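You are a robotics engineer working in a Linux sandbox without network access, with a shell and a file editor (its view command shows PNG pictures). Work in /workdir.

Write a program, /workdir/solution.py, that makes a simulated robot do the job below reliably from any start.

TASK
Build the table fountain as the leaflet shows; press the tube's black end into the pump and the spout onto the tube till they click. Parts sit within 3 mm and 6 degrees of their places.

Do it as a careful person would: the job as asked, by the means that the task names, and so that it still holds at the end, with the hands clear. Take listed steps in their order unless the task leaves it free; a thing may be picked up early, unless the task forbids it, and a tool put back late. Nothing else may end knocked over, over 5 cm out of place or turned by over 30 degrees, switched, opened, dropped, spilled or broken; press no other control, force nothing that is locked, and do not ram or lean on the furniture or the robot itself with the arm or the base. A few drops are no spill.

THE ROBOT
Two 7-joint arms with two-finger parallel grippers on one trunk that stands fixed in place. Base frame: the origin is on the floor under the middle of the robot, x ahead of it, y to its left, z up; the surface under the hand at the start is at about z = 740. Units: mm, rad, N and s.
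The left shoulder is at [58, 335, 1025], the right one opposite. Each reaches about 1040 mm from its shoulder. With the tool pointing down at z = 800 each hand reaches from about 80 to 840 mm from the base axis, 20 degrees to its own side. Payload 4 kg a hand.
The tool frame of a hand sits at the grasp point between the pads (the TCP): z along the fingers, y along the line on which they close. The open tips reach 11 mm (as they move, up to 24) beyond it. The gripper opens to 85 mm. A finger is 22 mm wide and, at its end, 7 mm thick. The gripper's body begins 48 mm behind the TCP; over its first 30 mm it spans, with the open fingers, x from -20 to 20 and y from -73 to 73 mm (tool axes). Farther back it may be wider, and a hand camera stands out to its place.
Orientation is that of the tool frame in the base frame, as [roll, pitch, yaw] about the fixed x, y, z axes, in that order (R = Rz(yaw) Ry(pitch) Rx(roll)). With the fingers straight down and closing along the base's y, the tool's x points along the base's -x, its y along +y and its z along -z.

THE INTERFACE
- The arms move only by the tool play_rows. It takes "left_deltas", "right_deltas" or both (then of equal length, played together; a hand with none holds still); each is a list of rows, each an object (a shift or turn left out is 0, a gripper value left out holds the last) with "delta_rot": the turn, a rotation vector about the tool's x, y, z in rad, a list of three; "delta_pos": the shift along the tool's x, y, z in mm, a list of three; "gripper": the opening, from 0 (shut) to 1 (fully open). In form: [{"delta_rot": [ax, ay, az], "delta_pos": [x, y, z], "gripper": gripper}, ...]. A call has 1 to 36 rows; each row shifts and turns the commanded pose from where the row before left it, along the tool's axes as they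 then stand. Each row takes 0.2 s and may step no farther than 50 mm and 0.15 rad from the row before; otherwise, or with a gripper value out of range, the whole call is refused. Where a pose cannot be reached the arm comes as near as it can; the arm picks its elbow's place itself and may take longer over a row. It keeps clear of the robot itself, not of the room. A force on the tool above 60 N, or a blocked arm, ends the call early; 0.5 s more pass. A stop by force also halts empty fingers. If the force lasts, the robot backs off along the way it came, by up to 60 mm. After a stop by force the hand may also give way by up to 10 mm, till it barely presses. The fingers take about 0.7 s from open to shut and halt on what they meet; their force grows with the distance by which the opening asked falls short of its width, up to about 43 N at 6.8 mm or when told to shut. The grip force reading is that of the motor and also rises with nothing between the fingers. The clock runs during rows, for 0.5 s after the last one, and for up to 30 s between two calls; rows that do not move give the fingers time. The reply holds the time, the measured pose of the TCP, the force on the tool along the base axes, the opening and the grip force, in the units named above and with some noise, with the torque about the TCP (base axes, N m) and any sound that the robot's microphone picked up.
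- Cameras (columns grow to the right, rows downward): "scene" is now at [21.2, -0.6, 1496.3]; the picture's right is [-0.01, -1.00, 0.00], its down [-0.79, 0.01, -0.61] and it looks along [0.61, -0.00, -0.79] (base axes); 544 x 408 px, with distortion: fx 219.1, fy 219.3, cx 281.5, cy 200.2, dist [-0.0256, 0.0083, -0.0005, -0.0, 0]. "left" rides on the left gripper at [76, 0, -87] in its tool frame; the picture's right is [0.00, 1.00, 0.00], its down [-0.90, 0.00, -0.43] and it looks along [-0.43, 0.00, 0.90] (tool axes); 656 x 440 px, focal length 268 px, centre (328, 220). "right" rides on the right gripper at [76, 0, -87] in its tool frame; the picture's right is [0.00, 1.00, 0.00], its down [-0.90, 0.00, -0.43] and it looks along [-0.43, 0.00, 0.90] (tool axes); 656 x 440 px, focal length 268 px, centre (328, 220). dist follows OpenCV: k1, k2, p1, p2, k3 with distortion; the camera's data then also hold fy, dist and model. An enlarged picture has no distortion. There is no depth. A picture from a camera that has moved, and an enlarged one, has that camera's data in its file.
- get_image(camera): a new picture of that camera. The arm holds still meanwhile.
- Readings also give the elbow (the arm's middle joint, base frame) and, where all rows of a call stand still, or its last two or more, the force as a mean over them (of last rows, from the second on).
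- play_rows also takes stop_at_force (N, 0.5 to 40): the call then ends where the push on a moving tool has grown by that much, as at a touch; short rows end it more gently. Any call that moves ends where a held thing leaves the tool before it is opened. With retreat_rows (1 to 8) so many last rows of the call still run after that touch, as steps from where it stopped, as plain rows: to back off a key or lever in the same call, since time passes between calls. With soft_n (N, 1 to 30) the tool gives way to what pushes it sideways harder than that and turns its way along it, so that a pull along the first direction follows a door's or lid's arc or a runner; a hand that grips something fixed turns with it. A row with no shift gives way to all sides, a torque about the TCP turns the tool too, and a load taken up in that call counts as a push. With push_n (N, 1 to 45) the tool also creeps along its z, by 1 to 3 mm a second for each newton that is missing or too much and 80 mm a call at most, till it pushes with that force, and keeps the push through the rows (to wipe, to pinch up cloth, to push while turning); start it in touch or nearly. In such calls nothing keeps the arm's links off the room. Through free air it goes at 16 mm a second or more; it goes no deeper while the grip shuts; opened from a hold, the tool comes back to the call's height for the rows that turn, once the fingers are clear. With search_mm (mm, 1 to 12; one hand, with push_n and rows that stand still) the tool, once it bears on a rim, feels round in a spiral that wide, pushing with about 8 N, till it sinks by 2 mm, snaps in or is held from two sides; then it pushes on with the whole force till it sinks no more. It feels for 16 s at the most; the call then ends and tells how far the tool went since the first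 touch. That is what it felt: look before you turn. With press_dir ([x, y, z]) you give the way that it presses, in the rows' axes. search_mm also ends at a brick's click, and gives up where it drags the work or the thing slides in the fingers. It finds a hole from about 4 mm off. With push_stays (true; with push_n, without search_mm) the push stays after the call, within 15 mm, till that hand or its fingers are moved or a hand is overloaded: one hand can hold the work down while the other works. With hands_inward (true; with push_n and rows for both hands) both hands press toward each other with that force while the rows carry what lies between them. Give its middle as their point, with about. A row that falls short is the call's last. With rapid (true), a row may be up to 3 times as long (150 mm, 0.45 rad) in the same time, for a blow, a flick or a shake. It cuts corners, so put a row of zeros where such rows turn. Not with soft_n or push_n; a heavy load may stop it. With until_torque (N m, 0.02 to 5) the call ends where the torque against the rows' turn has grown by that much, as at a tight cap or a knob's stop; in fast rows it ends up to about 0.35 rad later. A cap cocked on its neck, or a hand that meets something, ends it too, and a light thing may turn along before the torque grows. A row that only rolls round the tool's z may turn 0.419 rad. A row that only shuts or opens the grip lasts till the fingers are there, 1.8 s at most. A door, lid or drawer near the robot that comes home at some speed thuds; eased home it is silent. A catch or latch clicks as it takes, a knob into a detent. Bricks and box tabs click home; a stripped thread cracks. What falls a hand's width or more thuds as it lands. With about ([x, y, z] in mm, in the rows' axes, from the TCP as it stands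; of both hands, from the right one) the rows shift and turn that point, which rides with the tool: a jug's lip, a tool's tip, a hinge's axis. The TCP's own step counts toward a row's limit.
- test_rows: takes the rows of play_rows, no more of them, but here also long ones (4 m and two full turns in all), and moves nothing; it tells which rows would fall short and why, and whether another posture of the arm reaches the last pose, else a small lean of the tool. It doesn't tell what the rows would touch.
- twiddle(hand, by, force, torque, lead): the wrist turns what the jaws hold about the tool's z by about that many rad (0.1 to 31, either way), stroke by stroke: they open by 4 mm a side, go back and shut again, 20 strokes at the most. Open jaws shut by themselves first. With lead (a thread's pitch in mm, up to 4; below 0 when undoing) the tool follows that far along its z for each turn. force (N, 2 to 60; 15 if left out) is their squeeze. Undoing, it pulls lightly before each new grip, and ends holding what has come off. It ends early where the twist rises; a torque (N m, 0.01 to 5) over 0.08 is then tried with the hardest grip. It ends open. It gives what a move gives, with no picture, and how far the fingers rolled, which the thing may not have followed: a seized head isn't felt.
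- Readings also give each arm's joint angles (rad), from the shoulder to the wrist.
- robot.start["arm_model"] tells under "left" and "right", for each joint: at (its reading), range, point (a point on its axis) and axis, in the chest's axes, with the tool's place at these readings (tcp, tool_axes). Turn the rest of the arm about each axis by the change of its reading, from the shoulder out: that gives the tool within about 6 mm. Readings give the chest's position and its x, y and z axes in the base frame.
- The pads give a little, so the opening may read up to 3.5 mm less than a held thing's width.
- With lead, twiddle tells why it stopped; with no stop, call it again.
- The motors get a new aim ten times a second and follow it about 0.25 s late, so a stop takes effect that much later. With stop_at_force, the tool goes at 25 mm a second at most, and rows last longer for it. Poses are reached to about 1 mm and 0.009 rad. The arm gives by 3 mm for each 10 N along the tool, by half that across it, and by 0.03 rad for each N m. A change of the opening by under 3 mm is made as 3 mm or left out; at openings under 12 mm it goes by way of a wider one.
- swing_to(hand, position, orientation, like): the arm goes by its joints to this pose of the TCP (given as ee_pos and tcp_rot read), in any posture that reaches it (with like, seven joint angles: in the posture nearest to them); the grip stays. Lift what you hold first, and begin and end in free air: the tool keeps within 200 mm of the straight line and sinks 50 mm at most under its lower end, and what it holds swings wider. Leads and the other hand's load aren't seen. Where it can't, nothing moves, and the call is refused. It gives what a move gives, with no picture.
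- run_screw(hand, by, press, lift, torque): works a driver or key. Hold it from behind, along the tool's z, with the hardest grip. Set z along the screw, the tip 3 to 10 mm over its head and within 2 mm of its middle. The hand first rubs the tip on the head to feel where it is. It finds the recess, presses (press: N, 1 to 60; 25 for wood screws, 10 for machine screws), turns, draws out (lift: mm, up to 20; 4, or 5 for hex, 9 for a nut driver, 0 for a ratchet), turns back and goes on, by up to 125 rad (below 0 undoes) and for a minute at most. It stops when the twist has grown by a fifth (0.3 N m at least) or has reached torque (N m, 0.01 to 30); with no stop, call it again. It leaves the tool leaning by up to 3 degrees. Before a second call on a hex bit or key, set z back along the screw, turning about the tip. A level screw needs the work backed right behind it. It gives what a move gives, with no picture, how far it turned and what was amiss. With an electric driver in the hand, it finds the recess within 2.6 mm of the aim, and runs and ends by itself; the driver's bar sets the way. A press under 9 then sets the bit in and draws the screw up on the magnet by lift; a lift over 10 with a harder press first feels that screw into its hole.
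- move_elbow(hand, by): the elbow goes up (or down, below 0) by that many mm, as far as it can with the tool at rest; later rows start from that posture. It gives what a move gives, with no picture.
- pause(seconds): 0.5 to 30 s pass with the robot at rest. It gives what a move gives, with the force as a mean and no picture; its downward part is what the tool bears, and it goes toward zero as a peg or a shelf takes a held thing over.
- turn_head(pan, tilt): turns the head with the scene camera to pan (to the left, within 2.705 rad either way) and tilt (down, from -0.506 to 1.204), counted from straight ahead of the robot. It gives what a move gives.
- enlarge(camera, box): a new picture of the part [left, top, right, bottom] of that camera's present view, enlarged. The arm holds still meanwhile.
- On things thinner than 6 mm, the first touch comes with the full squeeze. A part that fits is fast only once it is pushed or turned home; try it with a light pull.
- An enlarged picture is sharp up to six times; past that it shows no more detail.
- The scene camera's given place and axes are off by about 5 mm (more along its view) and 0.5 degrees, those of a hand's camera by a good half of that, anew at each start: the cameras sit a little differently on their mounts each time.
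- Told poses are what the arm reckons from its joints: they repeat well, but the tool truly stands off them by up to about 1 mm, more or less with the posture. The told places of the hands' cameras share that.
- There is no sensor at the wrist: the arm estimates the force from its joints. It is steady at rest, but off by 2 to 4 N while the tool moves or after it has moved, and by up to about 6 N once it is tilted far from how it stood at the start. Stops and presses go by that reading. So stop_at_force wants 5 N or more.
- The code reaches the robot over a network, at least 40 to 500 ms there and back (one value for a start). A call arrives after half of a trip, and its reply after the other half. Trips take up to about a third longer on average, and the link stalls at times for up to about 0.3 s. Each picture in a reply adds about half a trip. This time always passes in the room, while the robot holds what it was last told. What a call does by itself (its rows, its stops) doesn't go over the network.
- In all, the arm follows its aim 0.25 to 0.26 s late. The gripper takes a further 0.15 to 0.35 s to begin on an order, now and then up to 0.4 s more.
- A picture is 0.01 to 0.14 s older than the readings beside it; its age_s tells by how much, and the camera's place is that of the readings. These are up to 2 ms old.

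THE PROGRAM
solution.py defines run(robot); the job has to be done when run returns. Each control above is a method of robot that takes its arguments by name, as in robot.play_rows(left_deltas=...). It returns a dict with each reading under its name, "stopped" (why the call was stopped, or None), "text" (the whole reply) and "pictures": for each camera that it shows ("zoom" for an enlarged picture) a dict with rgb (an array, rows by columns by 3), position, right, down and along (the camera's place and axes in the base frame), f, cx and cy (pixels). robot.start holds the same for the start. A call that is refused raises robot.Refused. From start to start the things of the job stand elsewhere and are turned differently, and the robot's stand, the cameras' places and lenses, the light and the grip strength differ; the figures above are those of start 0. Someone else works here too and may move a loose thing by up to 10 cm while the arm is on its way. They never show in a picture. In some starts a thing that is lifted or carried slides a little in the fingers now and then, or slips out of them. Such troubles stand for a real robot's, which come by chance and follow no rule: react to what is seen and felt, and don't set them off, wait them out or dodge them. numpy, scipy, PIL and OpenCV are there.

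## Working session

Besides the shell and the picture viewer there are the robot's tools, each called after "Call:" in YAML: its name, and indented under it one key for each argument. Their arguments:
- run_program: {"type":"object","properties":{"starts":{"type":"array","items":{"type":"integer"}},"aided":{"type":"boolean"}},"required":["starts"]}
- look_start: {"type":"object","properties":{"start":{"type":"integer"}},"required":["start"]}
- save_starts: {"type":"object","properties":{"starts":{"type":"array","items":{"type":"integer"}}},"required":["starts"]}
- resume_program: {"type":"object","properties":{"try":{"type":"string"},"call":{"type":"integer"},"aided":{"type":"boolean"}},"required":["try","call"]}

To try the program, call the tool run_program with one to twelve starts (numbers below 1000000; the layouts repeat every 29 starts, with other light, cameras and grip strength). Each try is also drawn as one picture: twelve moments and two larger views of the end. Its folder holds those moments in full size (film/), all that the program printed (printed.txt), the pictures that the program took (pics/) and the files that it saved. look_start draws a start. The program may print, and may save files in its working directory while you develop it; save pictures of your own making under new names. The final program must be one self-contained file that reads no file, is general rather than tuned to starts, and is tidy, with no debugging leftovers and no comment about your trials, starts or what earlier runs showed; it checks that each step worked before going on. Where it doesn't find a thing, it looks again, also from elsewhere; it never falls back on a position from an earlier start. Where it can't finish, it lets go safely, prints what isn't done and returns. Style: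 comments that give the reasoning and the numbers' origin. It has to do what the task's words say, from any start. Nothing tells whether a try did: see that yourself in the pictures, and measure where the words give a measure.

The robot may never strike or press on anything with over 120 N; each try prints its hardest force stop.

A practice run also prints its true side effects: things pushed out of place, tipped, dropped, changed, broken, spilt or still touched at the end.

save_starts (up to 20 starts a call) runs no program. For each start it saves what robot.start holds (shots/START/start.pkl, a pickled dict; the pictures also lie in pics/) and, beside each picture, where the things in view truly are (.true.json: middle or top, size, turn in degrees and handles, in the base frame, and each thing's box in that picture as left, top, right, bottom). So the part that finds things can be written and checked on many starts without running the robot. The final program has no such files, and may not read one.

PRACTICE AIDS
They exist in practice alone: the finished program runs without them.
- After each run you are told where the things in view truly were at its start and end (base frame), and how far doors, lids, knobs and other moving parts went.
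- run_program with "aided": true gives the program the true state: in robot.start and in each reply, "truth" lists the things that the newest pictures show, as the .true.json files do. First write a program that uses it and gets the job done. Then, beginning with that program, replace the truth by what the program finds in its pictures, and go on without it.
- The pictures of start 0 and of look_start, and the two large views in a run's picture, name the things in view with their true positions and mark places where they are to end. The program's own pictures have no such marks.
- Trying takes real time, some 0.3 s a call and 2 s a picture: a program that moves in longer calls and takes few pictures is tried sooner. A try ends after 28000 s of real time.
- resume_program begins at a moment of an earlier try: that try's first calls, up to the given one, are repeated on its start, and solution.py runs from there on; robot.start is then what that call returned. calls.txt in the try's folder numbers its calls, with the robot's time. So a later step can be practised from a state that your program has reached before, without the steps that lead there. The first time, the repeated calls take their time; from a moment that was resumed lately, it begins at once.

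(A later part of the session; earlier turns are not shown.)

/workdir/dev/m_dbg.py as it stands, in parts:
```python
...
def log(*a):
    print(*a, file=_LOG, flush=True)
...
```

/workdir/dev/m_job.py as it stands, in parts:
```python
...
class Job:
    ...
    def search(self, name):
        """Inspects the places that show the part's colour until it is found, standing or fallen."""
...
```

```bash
        if lie.lean and name == "tube":
            plans = self.fallen_grasps(name, [(after - np.degrees(lie.lean), after, abs(after - 60) / 10)
                                              for after in (55, 60, 65, 70)])
        elif lie.lean or lie.ground > TABLE:
            return None
        else:
            plans = self.standing_grasps(name, STEPS[name].tilts)

        def ends(plan):
            return [plan.placing(self.seat(name), plan.arm.bearing(self.basin) + rad(turn), plan.end_tilt)
                    for turn in (0, -25, 25, -50, 50)]
        return self.choose(name, plans, ends, self.obstacles(name, "ring", *self.built))

    def plan_to_shift(self, name):
        """A plan that stands the part on a free spot, or at least lays it there with its top toward the robot."""
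        part, lie = STEPS[name], self.lies[name]
        if lie.lean:
            # The hand can tilt by 62 degrees at table height. Let go within 24 degrees of upright, a part
            # settles on its foot: the spout, the least steady, tips over at 38.
            tilts = [(after + rest - np.degrees(lie.lean), after, rest / 10 + (62 - after) / 20)
                     for after in (62, 52) for rest in (0, 12, 24) if name != "tube"]
            plans = self.fallen_grasps(name, tilts + [(tilt, tilt, 20) for tilt in (0, 15, 30, -15)])
        else:
            plans = self.standing_grasps(name, (20, 0, 35)) if name != "tube" else []
        spots = self.view.free_spots(max(part.radius, part.height / 2) + 30)[:40:4]

        def ends(plan):
            skin = plan.in_tool(part.skin(plan.lie))
            laid = plan.lie.lean and plan.tilt == plan.end_tilt
            for spot, turn in product(spots, (-130, 130) if laid else (0, -40, 40)):
                az = plan.arm.bearing(spot) + rad(turn)
                hanging = skin @ tool_axes(az, plan.end_tilt).T
                height = max(-hanging[:, 2].min(), hand_depth(plan.end_tilt, plan.width))
                yield pose(spot - hanging.mean(0), TABLE + height, az, plan.end_tilt)
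        return self.choose(name, plans, ends, self.around(name))

    # Handling

    def take(self, name, plan):
        arm, part, foot = plan.arm, plan.part, plan.lie.foot
        rise = max(50, foot[2] + part.height + 45 - plan.grasp[2]) if not plan.lie.lean else 50
        arm.move(at_height(plan.grasp, TRAVEL), plan.grasp + [0, 0, rise, 0, 0], opening=plan.opening)
        if not plan.lie.lean:
            seen = arm.sight(part, foot, 25)
            if seen is None:
                raise Trouble("it does not stand where it seemed to")
            plan.lie = self.lies[name] = Lie(np.r_[seen.at_height(foot[2] + part.height)[:2], foot[2]], ground=plan.lie.ground)
            if np.linalg.norm(plan.lie.foot - foot) > 10 and hand_clearance(self.around(name), plan.grasp, plan.opening) < 2:
                raise Trouble("it has been moved")
        arm.move(plan.grasp + [0, 0, rise, 0, 0], within=1.0)
        if arm.go(plan.grasp, stop_at_force=8) and arm.p[2] > plan.grasp[2] + 3:
            raise Trouble("the hand touched something on its way down")
        # The pads give by up to 3.5 mm, and the glazed parts are out of round by about 1 mm.
        if not -5.5 < arm.grip(0) - plan.width < 2.5:
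            raise Trouble("the grip is not as wide as the part")
        plan.held = (plan.lie.foot - arm.p) @ arm.R
        if not plan.lie.lean:
            self.look_in_hand(plan, lifted=False)
        arm.rise()

    @staticmethod
    def look_in_hand(plan, lifted):
        """Measures where the part is in the fingers. Once lifted it may have sunk, which its size shows."""
        arm, part = plan.arm, plan.part
        foot = arm.p + arm.R @ plan.held
        seen = arm.sight(part, foot, 10 if lifted else 7, rises=(0, -4, -8) if lifted else (0,), least=0.4)
        if seen is None:
            raise Trouble("it is not seen in the hand")
        top = foot[2] + part.height
        top += np.clip(seen.point[2] - top, -10, 0) * lifted
        log('  held', 'change', seen.at_height(top) - part.height * UP - foot, 'tcp', arm.p)  # DBG
        plan.held = (seen.at_height(top) - part.height * UP - arm.p) @ arm.R

    @staticmethod
    def put_down(plan, at):
        """Lowers the part until it or a finger touches, and lets it go."""
        arm = plan.arm
        if np.linalg.norm(arm.pose - at) > 10:
            arm.rise()
            arm.move(at_height(at, TRAVEL), at + [0, 0, 30, 0, 0], within=1.0)
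            arm.go(at - [0, 0, 10, 0, 0], step=10, stop_at_force=7)
        arm.grip(plan.opening)
        plan.held = None
        arm.rise()

    def back_out(self, plan):
        """After a failed check: puts the part back where it was taken, and lifts the hand clear."""
        arm = plan.arm
        self.tried.append(plan)
        with suppress(Trouble, self.robot.Refused):
            if plan.held is not None and arm.grip(0) > plan.width - 6:
                self.put_down(plan, plan.placing(plan.lie.foot, plan.az, plan.tilt))
        with suppress(Trouble, self.robot.Refused):
            arm.grip(plan.opening)
            arm.rise()

    def locate(self, plan, name):
        """The mouth that the part goes onto, sighted past the held part from its left and its right."""
        arm, target, (az, tilt) = plan.arm, PARTS[name], plan.end[3:]
        foot = self.lies[name].foot
        mouth = foot + target.height * UP
        R = tool_axes(az, tilt)
        lift = 55 if name == "ring" else 25             # clear of the basin's rim, or just of the mouth
        eye = R @ (arm.camera - plan.held)              # from the part's foot
        views = []
        for side in (1, -1):
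            # The part moves aside until its outline, and the fingers', pass the mouth by 10 mm.
            way, offsets = heading(az + side * rad(50)), []
            for height, radius in (*(disc for disc in plan.part.discs if disc[0] < 100), (-(R @ plan.held)[2], 30)):
                scale = (eye[2] + lift) / (eye[2] - height)
                offsets.append((1 - scale) * eye * [1, 1, 0] + (radius * scale + target.marks[0][1] + 10) * way)
            beside = plan.placing(mouth + lift * UP - max(offsets, key=lambda offset: offset @ way), az, tilt)
            arm.move(at_height(beside, max(arm.p[2], beside[2])), beside)
            seen = arm.sight(target, foot, 8 if arm.axis is not None else 20, least=0.4)
            if seen is None:
                raise Trouble(f"the {name} is not where it was")
            views.append(seen)
        fit = least_squares(lambda x: np.r_[views[0].misses(x, 20), views[1].misses(x, 20), (x[2] - mouth[2]) / 2], mouth)
        log('  mouth', fit.x, np.abs(fit.fun).max(), true(name))  # DBG
        if arm.axis is None:
            arm.axis = self.basin = np.r_[fit.x[:2], TABLE]
        return fit.x

    @staticmethod
    def plumb_tube(plan):
        """Sights both ends of the held tube, and tilts the hand until it hangs upright."""
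        arm, tube = plan.arm, plan.part
        tip = plan.held + tube.height * UP @ arm.R
        for _ in range(4):
            top, foot = arm.p + arm.R @ tip, arm.p + arm.R @ plan.held
            seen = arm.sight(tube, top - tube.height * UP, 10, least=0.4)
            score, foot = find_axis(arm.look(foot, 25), BLACK_END, foot, 16, near_half=True)
            if seen is None or score < 0.3:
                raise Trouble("it is not seen in the hand")
            tip, plan.held = (seen.at_height(top[2]) - arm.p) @ arm.R, (foot - arm.p) @ arm.R
            tilt = np.arctan2(tip[0] - plan.held[0], plan.held[2] - tip[2])
            log(f'  plumb {score:.2f}', foot, plan.held, f'lean {np.degrees(tilt - plan.end[4]):.2f} side {tip[1] - plan.held[1]:.1f}', true('tube'))  # DBG
            if abs(tilt - plan.end[4]) < rad(0.8):
                return
            plan.end[4] = tilt
            arm.move(plan.placing(foot, *plan.end[3:]))
        raise Trouble("it does not hang upright")

    @staticmethod
    def press(arm):
        """Presses in steps of 2 mm until the snap is heard; push fits need 30 N at most."""
        start, steps = arm.read("wrist_force")[2], 0
        while not arm.snapped and steps < 15 and arm.read("wrist_force")[2] - start < 28:
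            arm.go(arm.pose - [0, 0, 2, 0, 0])
            steps += 1
        if steps > 1:
            arm.go(arm.pose + [0, 0, 2 * steps - 2, 0, 0])      # the arm has given way by about this much
        return arm.snapped

    def build_in(self, name, plan):
        arm, part, snaps = plan.arm, plan.part, name in ("tube", "spout")

        def foot_at(point):
            return plan.placing(point, *plan.end[3:])
        for aside in ((0, 0), (0, 0), (2, 0), (-2, 0), (0, 2), (0, -2)):
            mouth = self.locate(plan, {"pump": "ring", "tube": "pump"}.get(name, "tube"))
            if name == "tube":
                self.plumb_tube(plan)
            else:
                self.look_in_hand(plan, lifted=True)
            seat = arm.axis + (FLOOR + part.seat) * UP
            mouth += aside[0] * heading(plan.end[3]) + aside[1] * arm.R[:, 1]
            over = foot_at(mouth + 12 * UP)
            arm.move(at_height(over, arm.p[2]), over, within=0.6)
            log('  lean', mouth[:2] - seat[:2])  # DBG
            if snaps or name == "pump":
                path = [np.r_[mouth[:2], seat[2] - 14]]
            else:       # once threaded, the part goes down the basin's axis and so sets the tube upright
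                path = [mouth - min(part.height, mouth[2] - seat[2] - 6) * UP, seat, seat - 14 * UP]
            arm.snapped = False
            touched = arm.go(*map(foot_at, path), step=10, stop_at_force=7)
            above = arm.p[2] - foot_at(seat)[2]
            log(f'  seat {above:.1f}', true(name))  # DBG
            if arm.read("grip_width") < plan.width - 6 or "left the tool" in (touched or ""):
                raise Trouble("it slipped out")
            # A miss stops the pump 10 mm high, on the ring, and a threaded part at least 38 mm high.
            if touched and above < (6 if name == "pump" else 15) and (not snaps or self.press(arm)):
                break
            log('NOTE not seated')  # DBG
            arm.move(at_height(arm.pose, over[2]))
        else:
            raise Trouble("it did not go home")
        if name == "spout" and np.linalg.norm(mouth[:2] - seat[:2]) > 1.2:
            arm.go(at_height(foot_at(seat), arm.p[2]))
        arm.grip(plan.opening)
        plan.held = None
        self.built.append(name)
        back = pose(arm.p, arm.p[2] + 20, *arm.pose[3:], 45)
        arm.move(back, at_height(back, TRAVEL))

    # The steps of the leaflet

    def prepare(self, attempt):
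        self.basin = None
        self.survey()
        for arm in self.arms:
            self.calibrate(arm, 12 * attempt * (-1) ** attempt)
            arm.park()

    def fell_in_place(self, name):
        """A part that slips out right over the tube slides down to its seat."""
        part = STEPS[name]
        return name not in ("pump", "tube", "spout") and self.view.shows(part.colour, part.skin(Lie(self.seat(name)))) > 0.6

    def step(self, name, attempt):
        """One try at building a part in. A fallen or hemmed-in part is only set right, for the next try."""
        self.survey()
        if attempt and name not in self.lies and self.fell_in_place(name):
            self.built.append(name)
            return
        doubted = None
        if attempt or name not in self.lies:
            lie = self.search(name)
            if lie:
                self.lies[name] = lie
                self.view.open = self.view.seen.copy()
                for other in self.lies:
                    self.view.claim(self.skin(other))
                self.clutter = self.view.clutter()
            elif name in self.lies:
                doubted = self.lies[name].foot[:2]
            else:
                raise Trouble("it was not found")
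            self.park()
        plan = self.plan_to_build(name)
        shifting = plan is None
        plan = plan or self.plan_to_shift(name)
        try:
            if plan is None:
                raise Trouble("no grasp is clear")
            self.take(name, plan)
            if shifting:
                self.put_down(plan, plan.end)
                plan.lie = Lie(plan.end[:3])
                self.tried = [plan]
                log('NOTE shifted')  # DBG
            else:
                self.build_in(name, plan)
        except (Trouble, self.robot.Refused):
            if doubted is not None and name != "tube":
                self.wrong[name].append(doubted)
            if plan:
                self.back_out(plan)
            raise

    def build(self):
        self.robot.turn_head(pan=0, tilt=0.87)
        for name in ("basin", *STEPS):
            self.tried = []
            if name != "basin": dev_hook(self, name)  # DBG
            for attempt in range(ATTEMPTS):
                log('==', name, attempt)  # DBG
                try:
                    if name == "basin":
                        self.prepare(attempt)
                        break
                    self.step(name, attempt)
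                except (Trouble, self.robot.Refused) as why:
                    print(f"{name}: {why}")
                    log('TROUBLE', why, true(name))  # DBG
                if name in self.built:
                    break
            else:
                return


def run(robot):
    job = Job(robot)
    try:  # DBG
        pass  # DBG
        job.build()
        job.survey(); log('FINAL', job.basin, [(k, true(k)) for k in STEPS])  # DBG
    except DevDone:  # DBG
        pass  # DBG
    finally:  # DBG
        dump()  # DBG
EOF
cat > dev/m_tip.py <<'EOF'


class DevDone(Exception): pass
DEV = dict(mode='@MODE@', salt=@SALT@)


def dev_tip(job, name, rng, where=None, drop=25):
    """Development only: picks a part, turns it over and lets it go."""
    job.survey()
    plan = job.plan_to_build(name)
    if plan is None: return
    arm, part = plan.arm, STEPS[name]
    job.take(name, plan)
    foot = job.lies[name].foot.copy()
    pts = job.obstacles(name)
    if where == 'basin':
        spots = [job.basin + 62 * heading(a) + 9 * UP for a in rng.uniform(0, 6.3, 60)]
    elif where == 'drop':
        spots = []
    else:
        spots = job.view.free_spots(70 if name == 'tube' else part.radius + 25)
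        spots = spots[(spots[:, 0] > 400) & (spots[:, 0] < 830) & (np.abs(spots[:, 1] - job.basin[1]) < 380)]
        spots = list(spots[rng.permutation(len(spots))][:150])
    high = arm.pose
    for s in spots:
        az = plan.az + rng.uniform(-3.1, 3.1); tilt = max(plan.tilt - rad(90), rad(-48))
        R = tool_axes(az, tilt)
        mid = plan.held + part.height / 2 * UP @ tool_axes(0, plan.tilt)
        p = s - R @ mid; p[2] = s[2] + 32 + drop + 15 * (name == 'cover') + 25 * (where == 'basin')
        low = np.r_[p, az, tilt]
        if name == 'tube' and rod_clearance(pts, s - 101 * heading(az), s + 101 * heading(az), 0) < 25: continue
        _, margin, clear = arm.trace(arm.read('joint angles'), high, [at_height(low, TRAVEL), low], pts, 85)
        if margin > 0.15 and clear > 5:
            break
    else:
        low = plan.grasp + [rng.uniform(-6, 6), rng.uniform(-6, 6), 110, 0, -rad(rng.uniform(5, 25))]
    arm.move(at_height(low, TRAVEL), low)
    arm.grip(85)
    arm.rise()
    arm.park()
    job.robot.pause(seconds=2)
    keep(job.robot.get_image(camera='scene'))
    log('NOTE tipped', name, where, true(name))
    plan.lie = Lie(low[:3]); job.tried = [plan]


def dev_hook(job, name):
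    if not DEV['mode']: return
    r = job.robot
    if not hasattr(job, 'rng'):
        job.rng = np.random.default_rng(int(abs(r.start['left_ee_pos'][0] * 10) + abs(r.start['right_ee_pos'][1] * 1e4)) + DEV['salt'])
    rng = job.rng
    if DEV['mode'] == 'tip' and 'dish' not in name or DEV['mode'] == 'drop' or DEV['mode'] in ('tube', 'tubedrop') and name == 'tube':
        log('== tipping', name)
        try:
            dev_tip(job, name, rng, 'drop' if 'drop' in DEV['mode'] else 'basin' if name == 'pump' and rng.random() < 0.5 else None, drop=rng.choice([3, 10]))
        except Trouble as why:
            log('TROUBLE in tipping', why)
            for arm in job.arms: arm.grip(85); arm.rise()
        job.dev_doubt = name
    if DEV['mode'].startswith('tube') and name == 'cover': raise DevDone()
EOF
python3 - <<'EOF'
exec(open('/workdir/dev/ed.py').read())
sub('head','from dataclasses import dataclass\nfrom functools import cached_property\n','from contextlib import suppress\nfrom dataclasses import dataclass\nfrom functools import cached_property\nfrom itertools import product\n')
sub('head','from scipy.spatial.transform','from scipy.spatial import cKDTree\nfrom scipy.spatial.transform')
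sub('job','''        doubted = None
''','''        attempt += getattr(self, 'dev_doubt', '') == name  # DBG
        doubted = None
''')
sub('dbg',"'basin':'fountain basin'","'basin':'fountain basin','ring':'fountain basin'")
s=open('/workdir/dev/build.py').read()
s=s.replace("open('/workdir/solution.py'","opt=dict(a.split('=') for a in sys.argv if '=' in a)\ns=s.replace('@MODE@',opt.get('mode','')).replace('@SALT@',opt.get('salt','0'))\nopen('/workdir/solution.py'")
open('/workdir/dev/build.py','w').write(s)
EOF
python3 dev/build.py mode=tip && python3 -m pyflakes solution.py 2>&1 | head; cat > /tmp/t2.py <<'EOF'
exec(open('/workdir/dev/data.py').read())
log=lambda *a: print('   ',*a[2:],end=' ')
D=[d for d in data('013_*') if d['kind']=='hand' and d['name']!='tube']
D.sort(key=lambda d:d['name'])
for d in D:
    name=d['name']; part=PARTS[name]
    views=[Overview([dict(p,rgb=p['rgb'][:275])]) for p in d['wide']]
    b=np.r_[d['true']['basin']['centre'][:2],740.]
    for v in views: v.claim(PARTS['ring'].skin(Lie(b)))
    lie=fit_lie(part,views,np.r_[d['point'][:2],749 if np.linalg.norm(d['point'][:2]-b[:2])<110 else 740])
    T=d['true'][name]; print(name,T['centre'],T['tilt'],lie is not None)
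EOF
python3 /tmp/t2.py | sed 's/  */ /g'
```

```text
1308 lines
python3.13: No module named pyflakes
 3 share 0.99 lean -0 az -4 off 5.6 mid [513.01 330.39 757.61] blue bead [514.0, 333.0, 752.0] 180 True
 3 share 1.00 lean 0 az -4 off 2.8 mid [596.65 275.42 754.9 ] blue bead [597.0, 278.0, 752.0] 0 True
 3 share 0.07 lean 87 az 254 off 116.9 mid [575.79 -72.87 881.88] blue bead [583.0, -76.0, 765.0] 90 False
 2 share 0.98 lean -0 az 4 off 6.7 mid [310.45 173.01 758.79] blue bead [309.0, 174.0, 752.0] 0 True
 3 share 1.00 lean -0 az -3 off 1.9 mid [498.09 276.03 753.96] blue bead [498.0, 278.0, 752.0] 180 True
 3 share 0.97 lean -0 az -8 off -0.3 mid [ 586.02 -143.39 760.74] brown bead [588.0, -145.0, 761.0] 0 True
 2 share 1.00 lean -0 az 8 off 2.3 mid [460.96 207.44 754.36] brown bead [458.0, 207.0, 752.0] 0 True
 3 share 0.61 lean 0 az 8 off 1.0 mid [558.33 131.07 753.03] brown bead [555.0, 130.0, 752.0] 0 False
 2 share 1.00 lean -0 az 8 off -0.3 mid [434.74 219.14 751.71] brown bead [435.0, 220.0, 752.0] 180 True
 3 share 1.00 lean 89 az -31 off 0.9 mid [587.36 239.92 756.92] brown bead [587.0, 241.0, 756.0] 90 True
 3 share 0.92 lean 92 az 187 off 1.1 mid [624.73 221.71 778.08] cover [624.0, 223.0, 776.0] 92 True
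 3 share 1.00 lean 93 az 47 off 1.2 mid [460.85 107.96 778.24] cover [462.0, 111.0, 776.0] 92 True
 3 share 0.97 lean -0 az 0 off -1.9 mid [732.53 340.01 772.13] cover [730.0, 338.0, 774.0] 0 True
 3 share 0.97 lean 91 az 38 off 4.0 mid [501.14 150.76 780.98] cover [501.0, 151.0, 776.0] 92 True
 3 share 0.99 lean 92 az 112 off -6.0 mid [513.09 -82.43 771.01] cover [513.0, -81.0, 776.0] 92 True
 3 share 0.76 lean 123 az 215 off -2.0 mid [630.94 106.35 780.11] cover [631.0, 106.0, 780.0] 122 True
 3 share 0.91 lean 89 az 132 off 2.7 mid [719.51 67.57 773.91] pump [722.0, 69.0, 771.0] 91 True
 3 share 0.93 lean -0 az -12 off 3.6 mid [377.78 48.61 764.75] pump [379.0, 51.0, 761.0] 0 True
 3 share 0.92 lean 86 az 181 off 1.1 mid [432.99 56.25 764.37] pump [431.0, 58.0, 762.0] 91 True
 3 share 0.92 lean -2 az 4 off 8.0 mid [485.03 100.58 769.75] pump [484.0, 101.0, 761.0] 0 True
 3 share 0.95 lean -1 az -9 off 3.3 mid [546.52 208.73 764.48] pump [547.0, 210.0, 761.0] 0 True
 3 share 0.97 lean 89 az 57 off 3.1 mid [492.39 184.46 765.32] pump [492.0, 185.0, 762.0] 91 True
 3 share 1.00 lean 107 az 191 off 1.5 mid [420.02 31.59 754.78] spout [422.0, 33.0, 754.0] 107 True
 3 share 1.00 lean 107 az 187 off -0.2 mid [ 567.66 -326.4 753.1 ] spout [569.0, -328.0, 754.0] 107 True
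 3 share 1.00 lean 107 az 49 off 0.7 mid [402.26 -22.75 754.01] spout [402.0, -20.0, 754.0] 107 True
 3 share 1.00 lean 107 az 184 off -2.2 mid [502.92 -92.68 751.13] spout [502.0, -93.0, 754.0] 107 True
 3 share 0.99 lean 87 az 253 off -4.6 mid [ 476.02 -145.16 751.22] spout [476.0, -146.0, 756.0] 87 True
 3 share 1.00 lean 107 az 171 off 2.6 mid [476.97 14.31 755.93] spout [477.0, 15.0, 754.0] 107 True
 3 share 0.97 lean 0 az 1 off 6.4 mid [501.89 55.68 758.5 ] white bead [504.0, 58.0, 752.0] 0 True
 3 share 0.97 lean 89 az 278 off 3.5 mid [531.53 47.09 759.48] white bead [533.0, 49.0, 756.0] 90 True
 3 share 0.99 lean 90 az 147 off 4.5 mid [567.24 246.14 760.47] white bead [565.0, 246.0, 756.0] 90 True
 3 share 0.97 lean 90 az 241 off 1.2 mid [507.1 374.16 757.21] white bead [507.0, 376.0, 756.0] 90 True
 3 share 0.99 lean 89 az 233 off 4.2 mid [519.43 258.84 760.19] white bead [520.0, 260.0, 756.0] 90 True
```

Call:
run_program:
  starts: [0,2,4,7,11,15]
  aided: true

```text
start 0: the program ran to its end; ended at 905 s after 455 calls; force stops 0; side effects: none; picture: runs/014_start0/film.png
truly, at the start (base frame, mm): cordless fountain pump middle [470.0, 156.0, 761.0], turned 94.0 degrees; pump cover middle [652.0, 216.0, 774.0], turned -85.0 degrees; large fountain dish middle [511.0, -250.0, 753.0], turned -100.0 degrees; white glazed bead middle [493.0, 45.0, 752.0], turned -11.0 degrees; middle fountain dish middle [706.0, -195.0, 753.0], turned -85.0 degrees; brown glazed bead middle [907.0, 270.0, 752.0], turned -127.0 degrees; small fountain dish middle [748.0, 179.0, 753.0], turned -90.0 degrees; blue glazed bead middle [574.0, 413.0, 752.0], turned 9.0 degrees; brass riser tube middle [748.0, 299.0, 847.0], turned 112.0 degrees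; bud spout middle [414.0, 20.0, 758.0], turned -133.0 degrees; tube block middle [748.0, 299.0, 757.0], turned -68.0 degrees; fountain basin middle [680.0, 20.0, 765.0], turned -90.0 degrees
truly, at the end (base frame, mm): cordless fountain pump middle [680.0, 21.0, 770.0], turned 55.0 degrees; pump cover middle [681.0, 21.0, 783.0], turned -82.0 degrees; large fountain dish middle [679.0, 20.0, 830.0], turned -65.0 degrees; white glazed bead middle [485.0, -165.0, 756.0], turned -179.0 degrees; middle fountain dish middle [706.0, -195.0, 753.0], turned -85.0 degrees; brown glazed bead middle [907.0, 270.0, 752.0], turned -127.0 degrees; small fountain dish middle [748.0, 179.0, 753.0], turned -90.0 degrees; blue glazed bead middle [574.0, 413.0, 752.0], turned 9.0 degrees; brass riser tube middle [680.0, 21.0, 880.0], turned 78.0 degrees; bud spout middle [414.0, 20.0, 758.0], turned -133.0 degrees; keyed mould end middle [580.0, -552.0, 779.0], turned -80.0 degrees; middle mould piece middle [620.0, -458.0, 779.0], turned 80.0 degrees; slip funnel middle [575.0, -675.0, 769.0], turned -90.0 degrees; socketed mould end middle [700.0, -545.0, 779.0], turned -102.0 degrees
truly, parts that move: door lever turns from 0 (shut) to 40 (open) degrees: -0 at the start, -0 to -0 on the way, -0 at the end
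pump: no grasp is clear
pump: no grasp is clear
pump: no grasp is clear
white bead: it does not stand where it seemed to
white bead: no grasp is clear
white bead: no grasp is clear
white bead: the right arm fell short
white bead: it does not stand where it seemed to
white bead: it does not stand where it seemed to
white bead: no grasp is clear
white bead: no grasp is clear

start 2: the program ran to its end; ended at 896 s after 466 calls; force stops 0; side effects: none; picture: runs/014_start2/film.png
truly, at the start (base frame, mm): cordless fountain pump middle [454.0, 60.0, 761.0], turned -174.0 degrees; pump cover middle [621.0, 239.0, 774.0], turned 95.0 degrees; large fountain dish middle [563.0, -287.0, 753.0], turned 165.0 degrees; white glazed bead middle [891.0, 268.0, 752.0], turned -26.0 degrees; middle fountain dish middle [725.0, -224.0, 753.0], turned -92.0 degrees; brown glazed bead middle [555.0, 130.0, 752.0], turned 35.0 degrees; small fountain dish middle [636.0, 132.0, 753.0], turned -93.0 degrees; blue glazed bead middle [398.0, 166.0, 752.0], turned -3.0 degrees; brass riser tube middle [722.0, 276.0, 847.0], turned 89.0 degrees; bud spout middle [436.0, -26.0, 758.0], turned -79.0 degrees; fountain basin middle [630.0, -30.0, 765.0], turned -90.0 degrees
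truly, at the end (base frame, mm): cordless fountain pump middle [630.0, -29.0, 770.0], turned -71.0 degrees; pump cover middle [629.0, -29.0, 783.0], turned 127.0 degrees; large fountain dish middle [629.0, -30.0, 830.0], turned -152.0 degrees; white glazed bead middle [373.0, 262.0, 756.0], turned 7.0 degrees; middle fountain dish middle [725.0, -224.0, 753.0], turned -92.0 degrees; brown glazed bead middle [555.0, 130.0, 752.0], turned 35.0 degrees; small fountain dish middle [636.0, 132.0, 753.0], turned -93.0 degrees; blue glazed bead middle [398.0, 166.0, 752.0], turned -3.0 degrees; brass riser tube middle [630.0, -29.0, 880.0], turned 100.0 degrees; bud spout middle [436.0, -26.0, 758.0], turned -79.0 degrees; middle mould piece middle [570.0, -508.0, 779.0], turned 80.0 degrees; keyed mould end middle [531.0, -601.0, 779.0], turned -80.0 degrees; socketed mould end middle [650.0, -595.0, 779.0], turned -102.0 degrees; slip funnel middle [525.0, -725.0, 769.0], turned -90.0 degrees
truly, parts that move: door lever turns from 0 (shut) to 40 (open) degrees: -0 at the start, -0 to -0 on the way, -0 at the end
tube: the right arm fell short
tube: the right arm fell short
tube: the right arm fell short
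white bead: it does not stand where it seemed to
white bead: no grasp is clear
white bead: no grasp is clear
white bead: it does not stand where it seemed to
white bead: no grasp is clear
white bead: no grasp is clear
white bead: it does not stand where it seemed to
white bead: no grasp is clear

start 4: the program ran to its end; ended at 257 s after 140 calls; force stops 0; side effects: none; picture: runs/014_start4/film.png
truly, at the start (base frame, mm): cordless fountain pump middle [548.0, 245.0, 761.0], turned 82.0 degrees; pump cover middle [446.0, 27.0, 774.0], turned 115.0 degrees; large fountain dish middle [568.0, -261.0, 753.0], turned 8.0 degrees; white glazed bead middle [579.0, 343.0, 752.0], turned 9.0 degrees; middle fountain dish middle [731.0, -178.0, 753.0], turned -87.0 degrees; brown glazed bead middle [469.0, 179.0, 752.0], turned -17.0 degrees; small fountain dish middle [690.0, 188.0, 753.0], turned -92.0 degrees; blue glazed bead middle [499.0, 315.0, 752.0], turned -83.0 degrees; brass riser tube middle [694.0, 314.0, 847.0], turned 110.0 degrees; bud spout middle [494.0, -136.0, 758.0], turned -76.0 degrees; tube block middle [694.0, 314.0, 757.0], turned -70.0 degrees; middle mould piece middle [570.0, -458.0, 779.0], turned 80.0 degrees; fountain basin middle [630.0, 20.0, 765.0], turned -90.0 degrees; keyed mould end middle [530.0, -552.0, 779.0], turned -80.0 degrees
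truly, at the end (base frame, mm): cordless fountain pump middle [636.0, 82.0, 771.0], turned -95.0 degrees; pump cover middle [446.0, 27.0, 774.0], turned 115.0 degrees; large fountain dish middle [568.0, -261.0, 753.0], turned 8.0 degrees; white glazed bead middle [579.0, 343.0, 752.0], turned 9.0 degrees; middle fountain dish middle [731.0, -178.0, 753.0], turned -87.0 degrees; brown glazed bead middle [469.0, 179.0, 752.0], turned -17.0 degrees; small fountain dish middle [690.0, 188.0, 753.0], turned -92.0 degrees; blue glazed bead middle [499.0, 315.0, 752.0], turned -83.0 degrees; brass riser tube middle [694.0, 314.0, 847.0], turned 110.0 degrees; bud spout middle [494.0, -136.0, 758.0], turned -76.0 degrees; keyed mould end middle [530.0, -552.0, 779.0], turned -80.0 degrees; middle mould piece middle [570.0, -458.0, 779.0], turned 80.0 degrees; slip funnel middle [525.0, -675.0, 769.0], turned -90.0 degrees; socketed mould end middle [650.0, -545.0, 779.0], turned -102.0 degrees; slip funnel middle [525.0, -721.0, 769.0], turned -90.0 degrees
pump: no grasp is clear
pump: no grasp is clear
pump: no grasp is clear
pump: no grasp is clear
pump: no grasp is clear
pump: no grasp is clear
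pump: no grasp is clear
pump: no grasp is clear

start 7: the program ran to its end; ended at 1124 s after 699 calls; force stops 0; side effects: none; picture: runs/014_start7/film.png
truly, at the start (base frame, mm): cordless fountain pump middle [483.0, 162.0, 761.0], turned 5.0 degrees; pump cover middle [571.0, 441.0, 774.0], turned -18.0 degrees; large fountain dish middle [480.0, -170.0, 753.0], turned -79.0 degrees; white glazed bead middle [528.0, 229.0, 752.0], turned -17.0 degrees; middle fountain dish middle [737.0, -135.0, 753.0], turned -80.0 degrees; brown glazed bead middle [592.0, 228.0, 752.0], turned -68.0 degrees; small fountain dish middle [778.0, 228.0, 753.0], turned -96.0 degrees; blue glazed bead middle [888.0, 371.0, 752.0], turned 110.0 degrees; brass riser tube middle [711.0, 325.0, 847.0], turned 91.0 degrees; bud spout middle [477.0, 1.0, 758.0], turned -166.0 degrees; fountain basin middle [680.0, 70.0, 765.0], turned -90.0 degrees; tube block middle [711.0, 325.0, 757.0], turned -89.0 degrees; middle mould piece middle [620.0, -408.0, 779.0], turned 80.0 degrees
truly, at the end (base frame, mm): cordless fountain pump middle [680.0, 71.0, 770.0], turned -49.0 degrees; pump cover middle [571.0, 441.0, 774.0], turned -18.0 degrees; large fountain dish middle [480.0, -170.0, 753.0], turned -79.0 degrees; white glazed bead middle [528.0, 229.0, 752.0], turned -17.0 degrees; middle fountain dish middle [737.0, -135.0, 753.0], turned -80.0 degrees; brown glazed bead middle [592.0, 228.0, 752.0], turned -68.0 degrees; small fountain dish middle [778.0, 228.0, 753.0], turned -96.0 degrees; blue glazed bead middle [888.0, 371.0, 752.0], turned 110.0 degrees; brass riser tube middle [429.0, 123.0, 745.0], turned -42.0 degrees; bud spout middle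 [477.0, 1.0, 758.0], turned -166.0 degrees; keyed mould end middle [580.0, -502.0, 779.0], turned -80.0 degrees; middle mould piece middle [620.0, -408.0, 779.0], turned 80.0 degrees; slip funnel middle [575.0, -625.0, 769.0], turned -90.0 degrees; slip funnel middle [575.0, -671.0, 769.0], turned -90.0 degrees; socketed mould end middle [700.0, -495.0, 779.0], turned -102.0 degrees; slip funnel middle [575.0, -717.0, 769.0], turned -90.0 degrees
truly, parts that move: door lever turns from 0 (shut) to 40 (open) degrees: -0 at the start, -0 to -0 on the way, -0 at the end
tube: the left arm fell short
tube: the left arm fell short
tube: the left arm fell short
tube: the left arm fell short
tube: the left arm fell short
tube: the left arm fell short
tube: the left arm fell short
tube: it was not found

start 11: the program ran to its end; ended at 233 s after 144 calls; force stops 0; side effects: none; picture: runs/014_start11/film.png
truly, at the start (base frame, mm): cordless fountain pump middle [367.0, 72.0, 761.0], turned -13.0 degrees; pump cover middle [587.0, 51.0, 774.0], turned -90.0 degrees; large fountain dish middle [518.0, -438.0, 753.0], turned 63.0 degrees; white glazed bead middle [505.0, 44.0, 752.0], turned 68.0 degrees; middle fountain dish middle [696.0, -374.0, 753.0], turned -72.0 degrees; brown glazed bead middle [545.0, 127.0, 752.0], turned -104.0 degrees; small fountain dish middle [442.0, 211.0, 753.0], turned -172.0 degrees; blue glazed bead middle [597.0, 277.0, 752.0], turned 129.0 degrees; brass riser tube middle [676.0, 139.0, 847.0], turned 86.0 degrees; bud spout middle [443.0, -184.0, 758.0], turned 173.0 degrees; tube block middle [676.0, 138.0, 757.0], turned -94.0 degrees; fountain basin middle [630.0, -130.0, 765.0], turned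 -90.0 degrees; middle mould piece middle [571.0, -608.0, 779.0], turned 80.0 degrees
truly, at the end (base frame, mm): cordless fountain pump middle [578.0, -175.0, 771.0], turned 47.0 degrees; pump cover middle [587.0, 51.0, 774.0], turned -90.0 degrees; large fountain dish middle [518.0, -438.0, 753.0], turned 63.0 degrees; white glazed bead middle [505.0, 44.0, 752.0], turned 68.0 degrees; middle fountain dish middle [696.0, -374.0, 753.0], turned -72.0 degrees; brown glazed bead middle [545.0, 127.0, 752.0], turned -104.0 degrees; small fountain dish middle [442.0, 211.0, 753.0], turned -172.0 degrees; blue glazed bead middle [597.0, 277.0, 752.0], turned 129.0 degrees; brass riser tube middle [676.0, 139.0, 847.0], turned 86.0 degrees; bud spout middle [443.0, -184.0, 758.0], turned 173.0 degrees; middle mould piece middle [571.0, -608.0, 779.0], turned 80.0 degrees; keyed mould end middle [531.0, -701.0, 779.0], turned -80.0 degrees
pump: no grasp is clear
pump: no grasp is clear
pump: no grasp is clear
pump: no grasp is clear
pump: no grasp is clear
pump: no grasp is clear
pump: no grasp is clear
pump: no grasp is clear

start 15: the program ran to its end; ended at 855 s after 489 calls; force stops 0; side effects: none; picture: runs/014_start15/film.png
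truly, at the start (base frame, mm): cordless fountain pump middle [450.0, 58.0, 761.0], turned 72.0 degrees; pump cover middle [733.0, 339.0, 774.0], turned 40.0 degrees; large fountain dish middle [553.0, -265.0, 753.0], turned -88.0 degrees; white glazed bead middle [577.0, 257.0, 752.0], turned -71.0 degrees; middle fountain dish middle [716.0, -227.0, 753.0], turned -88.0 degrees; brown glazed bead middle [459.0, 207.0, 752.0], turned -110.0 degrees; small fountain dish middle [750.0, 120.0, 753.0], turned -90.0 degrees; blue glazed bead middle [351.0, 179.0, 752.0], turned -42.0 degrees; brass riser tube middle [709.0, 224.0, 847.0], turned 79.0 degrees; bud spout middle [352.0, -86.0, 758.0], turned 166.0 degrees; fountain basin middle [630.0, -30.0, 765.0], turned -90.0 degrees
truly, at the end (base frame, mm): cordless fountain pump middle [630.0, -29.0, 770.0], turned 84.0 degrees; pump cover middle [733.0, 339.0, 774.0], turned 40.0 degrees; large fountain dish middle [553.0, -265.0, 753.0], turned -88.0 degrees; white glazed bead middle [577.0, 257.0, 752.0], turned -71.0 degrees; middle fountain dish middle [716.0, -227.0, 753.0], turned -88.0 degrees; brown glazed bead middle [459.0, 207.0, 752.0], turned -110.0 degrees; small fountain dish middle [750.0, 120.0, 753.0], turned -90.0 degrees; blue glazed bead middle [351.0, 179.0, 752.0], turned -42.0 degrees; brass riser tube middle [411.0, -235.0, 745.0], turned 148.0 degrees; bud spout middle [352.0, -86.0, 758.0], turned 166.0 degrees; middle mould piece middle [570.0, -508.0, 779.0], turned 80.0 degrees; keyed mould end middle [531.0, -601.0, 779.0], turned -80.0 degrees; socketed mould end middle [650.0, -595.0, 779.0], turned -102.0 degrees; slip funnel middle [525.0, -725.0, 769.0], turned -90.0 degrees
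truly, parts that move: door lever turns from 0 (shut) to 40 (open) degrees: -0 at the start, -0 to -0 on the way, -0 at the end
tube: it was not found
tube: it was not found
tube: the right arm fell short
tube: it was not found
tube: the right arm fell short
tube: the right arm fell short
tube: the right arm fell short
tube: the right arm fell short
```

```bash
cd /workdir && cat > dev/rec.py <<'EOF'
import sys,glob,re
for d in sorted(glob.glob(f'/workdir/runs/{sys.argv[1]}'),key=lambda d:int(d.split('start')[-1])):
    print('##',d.split('/')[-1]); out=[]; lim=int(sys.argv[3]) if len(sys.argv)>3 else 99
    show=True
    for l in open(d+'/log.txt'):
        if l.startswith('=='): show=(len(sys.argv)<3 or re.search(sys.argv[2],l)) and not (l.split()[-1].isdigit() and int(l.split()[-1])>=lim)
        if show and (re.match(r'==|TROUBLE|NOTE|  (lie|inspected|plan|places|ends|plumb|seat)|    grip 0',l) or ('TEXT' in l and 'as much as was asked' not in l)):
            l=re.sub(r'lie costs \[.*?\]','lie',l); l=re.sub(r'\.0\b','',l); print(re.sub(r' +',' ',l.rstrip())[:170])
EOF
python3 dev/rec.py '014_start0' 'pump|white' 5;  python3 dev/rec.py '014_start[47]' 'pump|tube' 2
```

```text
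## 014_start0
== tipping pump
 plan left az -23 tilt 30 end [674. 24. 787.] [-27. 30.] slack 20 clear 30 cost 1.5
 grip 0 42.8 42.6 F [-0.8 -0.6 0. ]
NOTE tipped pump basin TRUE [716, 63] z [740, 801] tilt 91
== pump 0
 places [[734, 65], [615, -470], [700, -559], [576, -575], [875, -618]] TRUE [716, 63] z [740, 801] tilt 91
 lie 3 share 0.79 lean 88 az 177 off 0.5 mid [715.47 61.9 772.16]
 inspected [734.46 64.76 749. ] TRUE [716, 63] z [740, 801] tilt 91
TROUBLE no grasp is clear TRUE [716, 63] z [740, 801] tilt 91
== pump 1
 places [[735, 65], [615, -470], [701, -559], [575, -575], [875, -618]] TRUE [716, 63] z [740, 801] tilt 91
 lie 3 share 0.80 lean 89 az 176 off -0.2 mid [715.42 62.1 771.22]
 inspected [734.56 64.81 749. ] TRUE [716, 63] z [740, 801] tilt 91
TROUBLE no grasp is clear TRUE [716, 63] z [740, 801] tilt 91
== pump 2
 places [[734, 65], [615, -470], [701, -560], [575, -574], [875, -618]] TRUE [716, 63] z [740, 801] tilt 91
 lie 3 share 0.79 lean 89 az 177 off 0.1 mid [715.12 61.92 771.35]
 inspected [734.43 64.81 749. ] TRUE [716, 63] z [740, 801] tilt 91
TROUBLE no grasp is clear TRUE [716, 63] z [740, 801] tilt 91
== pump 3
 places [[735, 65], [615, -470], [701, -559], [575, -575], [875, -618]] TRUE [716, 63] z [740, 801] tilt 91
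 lie 3 share 0.79 lean 88 az 177 off -0.5 mid [715.19 61.78 771.13]
 inspected [734.59 64.77 749. ] TRUE [716, 63] z [740, 801] tilt 91
 plan left az -183 tilt -36 end [523. 180. 763.] [-59. 52.] slack 14 clear 7 cost 9.6
 grip 0 43.6 42.2 F [-1.4 -0.1 -1. ]
NOTE shifted
== pump 4
 places [[526, 172], [615, -470], [575, -574], [700, -559], [875, -618]] TRUE [527, 173] z [740, 782] tilt 0
 lie 3 share 0.95 lean 1 az 16 off 1.5 mid [527.1 172.26 763.02]
 inspected [525.7 172.41 740. ] TRUE [527, 173] z [740, 782] tilt 0
 plan left az -19 tilt 30 end [674. 24. 787.] [-27. 30.] slack 20 clear 30 cost 1.7
 grip 0 43.2 41.9 F [-0.5 0.5 -0.1]
 seat -0.1 TRUE [669, 104] z [813, 856] tilt 1
== tipping white bead
 plan left az -84 tilt 52 end [670. 26. 869.] [-27. 52.] slack 20 clear 21 cost 2.8
 grip 0 31.2 42.6 F [-1.3 0.3 1.6]
NOTE tipped white bead None TRUE [485, -165] z [740, 771] tilt 90
== white bead 0
 places [[489, -169]] TRUE [485, -165] z [740, 771] tilt 90
 inspected [ 489.07 -168.83 740. ] TRUE [485, -165] z [740, 771] tilt 90
 plan right az -19 tilt 52 end [669. 20. 869.] [ 5. 52.] slack 20 clear 30 cost 2.2
TROUBLE it does not stand where it seemed to TRUE [485, -165] z [740, 771] tilt 90
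== white bead 1
 places [[489, -169]] TRUE [485, -165] z [740, 771] tilt 90
 inspected [ 489.19 -168.73 740. ] TRUE [485, -165] z [740, 771] tilt 90
TROUBLE no grasp is clear TRUE [485, -165] z [740, 771] tilt 90
== white bead 2
 places [[489, -169]] TRUE [485, -165] z [740, 771] tilt 90
 inspected [ 489.03 -168.78 740. ] TRUE [485, -165] z [740, 771] tilt 90
TROUBLE no grasp is clear TRUE [485, -165] z [740, 771] tilt 90
== white bead 3
 places [[489, -169]] TRUE [485, -165] z [740, 771] tilt 90
 inspected [ 489.05 -168.78 740. ] TRUE [485, -165] z [740, 771] tilt 90
 plan right az -4 tilt 20 end [549. 216. 769.] [48. 20.] slack 20 clear 2 cost 11.4
TROUBLE the right arm fell short TRUE [485, -165] z [740, 771] tilt 90
== white bead 4
 places [[489, -169]] TRUE [485, -165] z [740, 771] tilt 90
 inspected [ 489.05 -168.78 740. ] TRUE [485, -165] z [740, 771] tilt 90
 plan right az -36 tilt 52 end [670. 15. 869.] [30. 52.] slack 20 clear 8 cost 7.4
TROUBLE it does not stand where it seemed to TRUE [485, -165] z [740, 771] tilt 90
## 014_start4
== tipping pump
 plan left az -10 tilt 30 end [624. 24. 787.] [-29. 30.] slack 20 clear 25 cost 1.7
 grip 0 43.2 40.5 F [1. 2. 1.4]
NOTE tipped pump basin TRUE [636, 82] z [746, 796] tilt 91
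== pump 0
 places [[656, 84], [561, -467], [645, -554], [521, -570], [819, -616]] TRUE [636, 82] z [746, 796] tilt 91
 lie 3 share 0.87 lean 89 az 174 off -0.9 mid [636.48 81.78 770.52]
 inspected [656.24 83.57 749. ] TRUE [636, 82] z [746, 796] tilt 91
TROUBLE no grasp is clear TRUE [636, 82] z [746, 796] tilt 91
== pump 1
 places [[656, 84], [561, -467], [644, -553], [521, -570], [819, -618]] TRUE [636, 82] z [746, 796] tilt 91
 lie 3 share 0.88 lean 90 az 175 off -0.4 mid [636.43 82.1 770.76]
 inspected [655.87 83.87 749. ] TRUE [636, 82] z [746, 796] tilt 91
TROUBLE no grasp is clear TRUE [636, 82] z [746, 796] tilt 91
## 014_start7
== tipping pump
 plan left az -22 tilt 30 end [672. 73. 787.] [-23. 30.] slack 20 clear 26 cost 1.5
TROUBLE in tipping it does not stand where it seemed to
== pump 0
 places [[422, 223], [607, -418], [693, -507], [565, -522], [870, -578]] TRUE [426, 220] z [740, 782] tilt 0
 lie 3 share 0.96 lean 1 az -1 off 2.4 mid [424.59 219.65 763.59]
 inspected [421.74 223.01 740. ] TRUE [426, 220] z [740, 782] tilt 0
 plan left az 23 tilt 30 end [672. 73. 787.] [-23. 30.] slack 20 clear 30 cost 1.9
 grip 0 43.1 37.9 F [0.9 0.5 1.2]
 seat -0.3 TRUE [667, 154] z [813, 856] tilt 0
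== tipping tube
 plan left az -0 tilt 55 end [673. 73. 928.] [-23. 55.] slack 20 clear 30 cost 2.2
 grip 0 10.1 38.8 F [-0.6 2.4 -1.4]
NOTE tipped tube None TRUE [429, 123] z [738, 752] tilt 90
== tube 0
 places [[448, 152], [585, -647], [585, -696]] TRUE [429, 123] z [738, 752] tilt 90
 lie 3 share 0.08 lean 93 az 25 off -211.2 mid [444.4 251.23 538.23]
 inspected [447.63 151.57 740. ] TRUE [429, 123] z [738, 752] tilt 90
 lie 3 share 0.33 lean 1 az 81 off -139.1 mid [ 577.75 -637.97 701.93]
 inspected [ 585.36 -647.1 740. ] TRUE [429, 123] z [738, 752] tilt 90
 lie 3 share 0.32 lean -0 az 38 off -141.8 mid [ 577.88 -682.82 699.26]
 inspected [ 585.31 -695.63 740. ] TRUE [429, 123] z [738, 752] tilt 90
 places [[321, 371], [935, 257]] TRUE [429, 123] z [738, 752] tilt 90
 lie 2 share 0.10 lean 77 az 90 off -0.3 mid [317.49 180.98 766.78]
 inspected [320.94 370.54 740. ] TRUE [429, 123] z [738, 752] tilt 90
 lie 3 share 0.15 lean 36 az 139 off 13.9 mid [757.62 311.53 838.96]
 inspected [935.48 257.28 740. ] TRUE [429, 123] z [738, 752] tilt 90
 places [] TRUE [429, 123] z [738, 752] tilt 90
 places [[414, 104]] TRUE [429, 123] z [738, 752] tilt 90
 lie 3 share 0.19 lean 90 az 202 off -90.1 mid [432.34 207.39 654.8 ]
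 inspected [413.58 103.61 740. ] TRUE [429, 123] z [738, 752] tilt 90
 places [[548, -287]] TRUE [429, 123] z [738, 752] tilt 90
 lie 3 share 0.13 lean -2 az 162 off 25.8 mid [ 440.15 -276.47 866.89]
 inspected [ 547.61 -286.98 740. ] TRUE [429, 123] z [738, 752] tilt 90
 places [[471, 167], [255, -334], [565, -683], [922, -541]] TRUE [429, 123] z [738, 752] tilt 90
 TEXT ['left hand out of reach, approached as far as the arm can: row 2 (row 2: the arm would meet the other arm; short by 6 mm and 0 rad)']
TROUBLE the left arm fell short TRUE [429, 123] z [738, 752] tilt 90
== tube 1
 TEXT ['left hand out of reach, approached as far as the arm can: row 1 (row 1: the arm would meet the other arm; short by 33 mm and 0 rad)']
 places [[448, 152], [585, -647], [585, -696]] TRUE [429, 123] z [738, 752] tilt 90
 lie 3 share 0.19 lean 95 az 23 off -206.2 mid [446.2 248.51 547.13]
 inspected [448.06 151.95 740. ] TRUE [429, 123] z [738, 752] tilt 90
 lie 3 share 0.31 lean -0 az 20 off -142.8 mid [ 577.36 -637.22 698.22]
 inspected [ 585.36 -647.09 740. ] TRUE [429, 123] z [738, 752] tilt 90
 lie 3 share 0.31 lean -0 az -16 off -141.7 mid [ 577.88 -683.14 699.36]
 inspected [ 585.29 -695.54 740. ] TRUE [429, 123] z [738, 752] tilt 90
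 places [[320, 376], [933, 257]] TRUE [429, 123] z [738, 752] tilt 90
 lie 2 share 0.10 lean 102 az 272 off -0.6 mid [337.65 171.04 765.61]
 inspected [319.85 376.45 740. ] TRUE [429, 123] z [738, 752] tilt 90
 lie 3 share 0.16 lean 24 az 868 off 35.1 mid [766.98 287.7 869.24]
 inspected [932.81 256.62 740. ] TRUE [429, 123] z [738, 752] tilt 90
 places [] TRUE [429, 123] z [738, 752] tilt 90
 places [[415, 104]] TRUE [429, 123] z [738, 752] tilt 90
 lie 3 share 0.19 lean 90 az 21 off -79.9 mid [428.54 204.23 665.18]
 inspected [415.08 104.44 740. ] TRUE [429, 123] z [738, 752] tilt 90
 places [] TRUE [429, 123] z [738, 752] tilt 90
 places [[470, 165], [254, -335], [565, -684], [919, -541]] TRUE [429, 123] z [738, 752] tilt 90
 TEXT ['left hand out of reach, approached as far as the arm can: row 2 (row 2: the arm would meet the other arm; short by 9 mm and 0 rad)']
TROUBLE the left arm fell short TRUE [429, 123] z [738, 752] tilt 90
```

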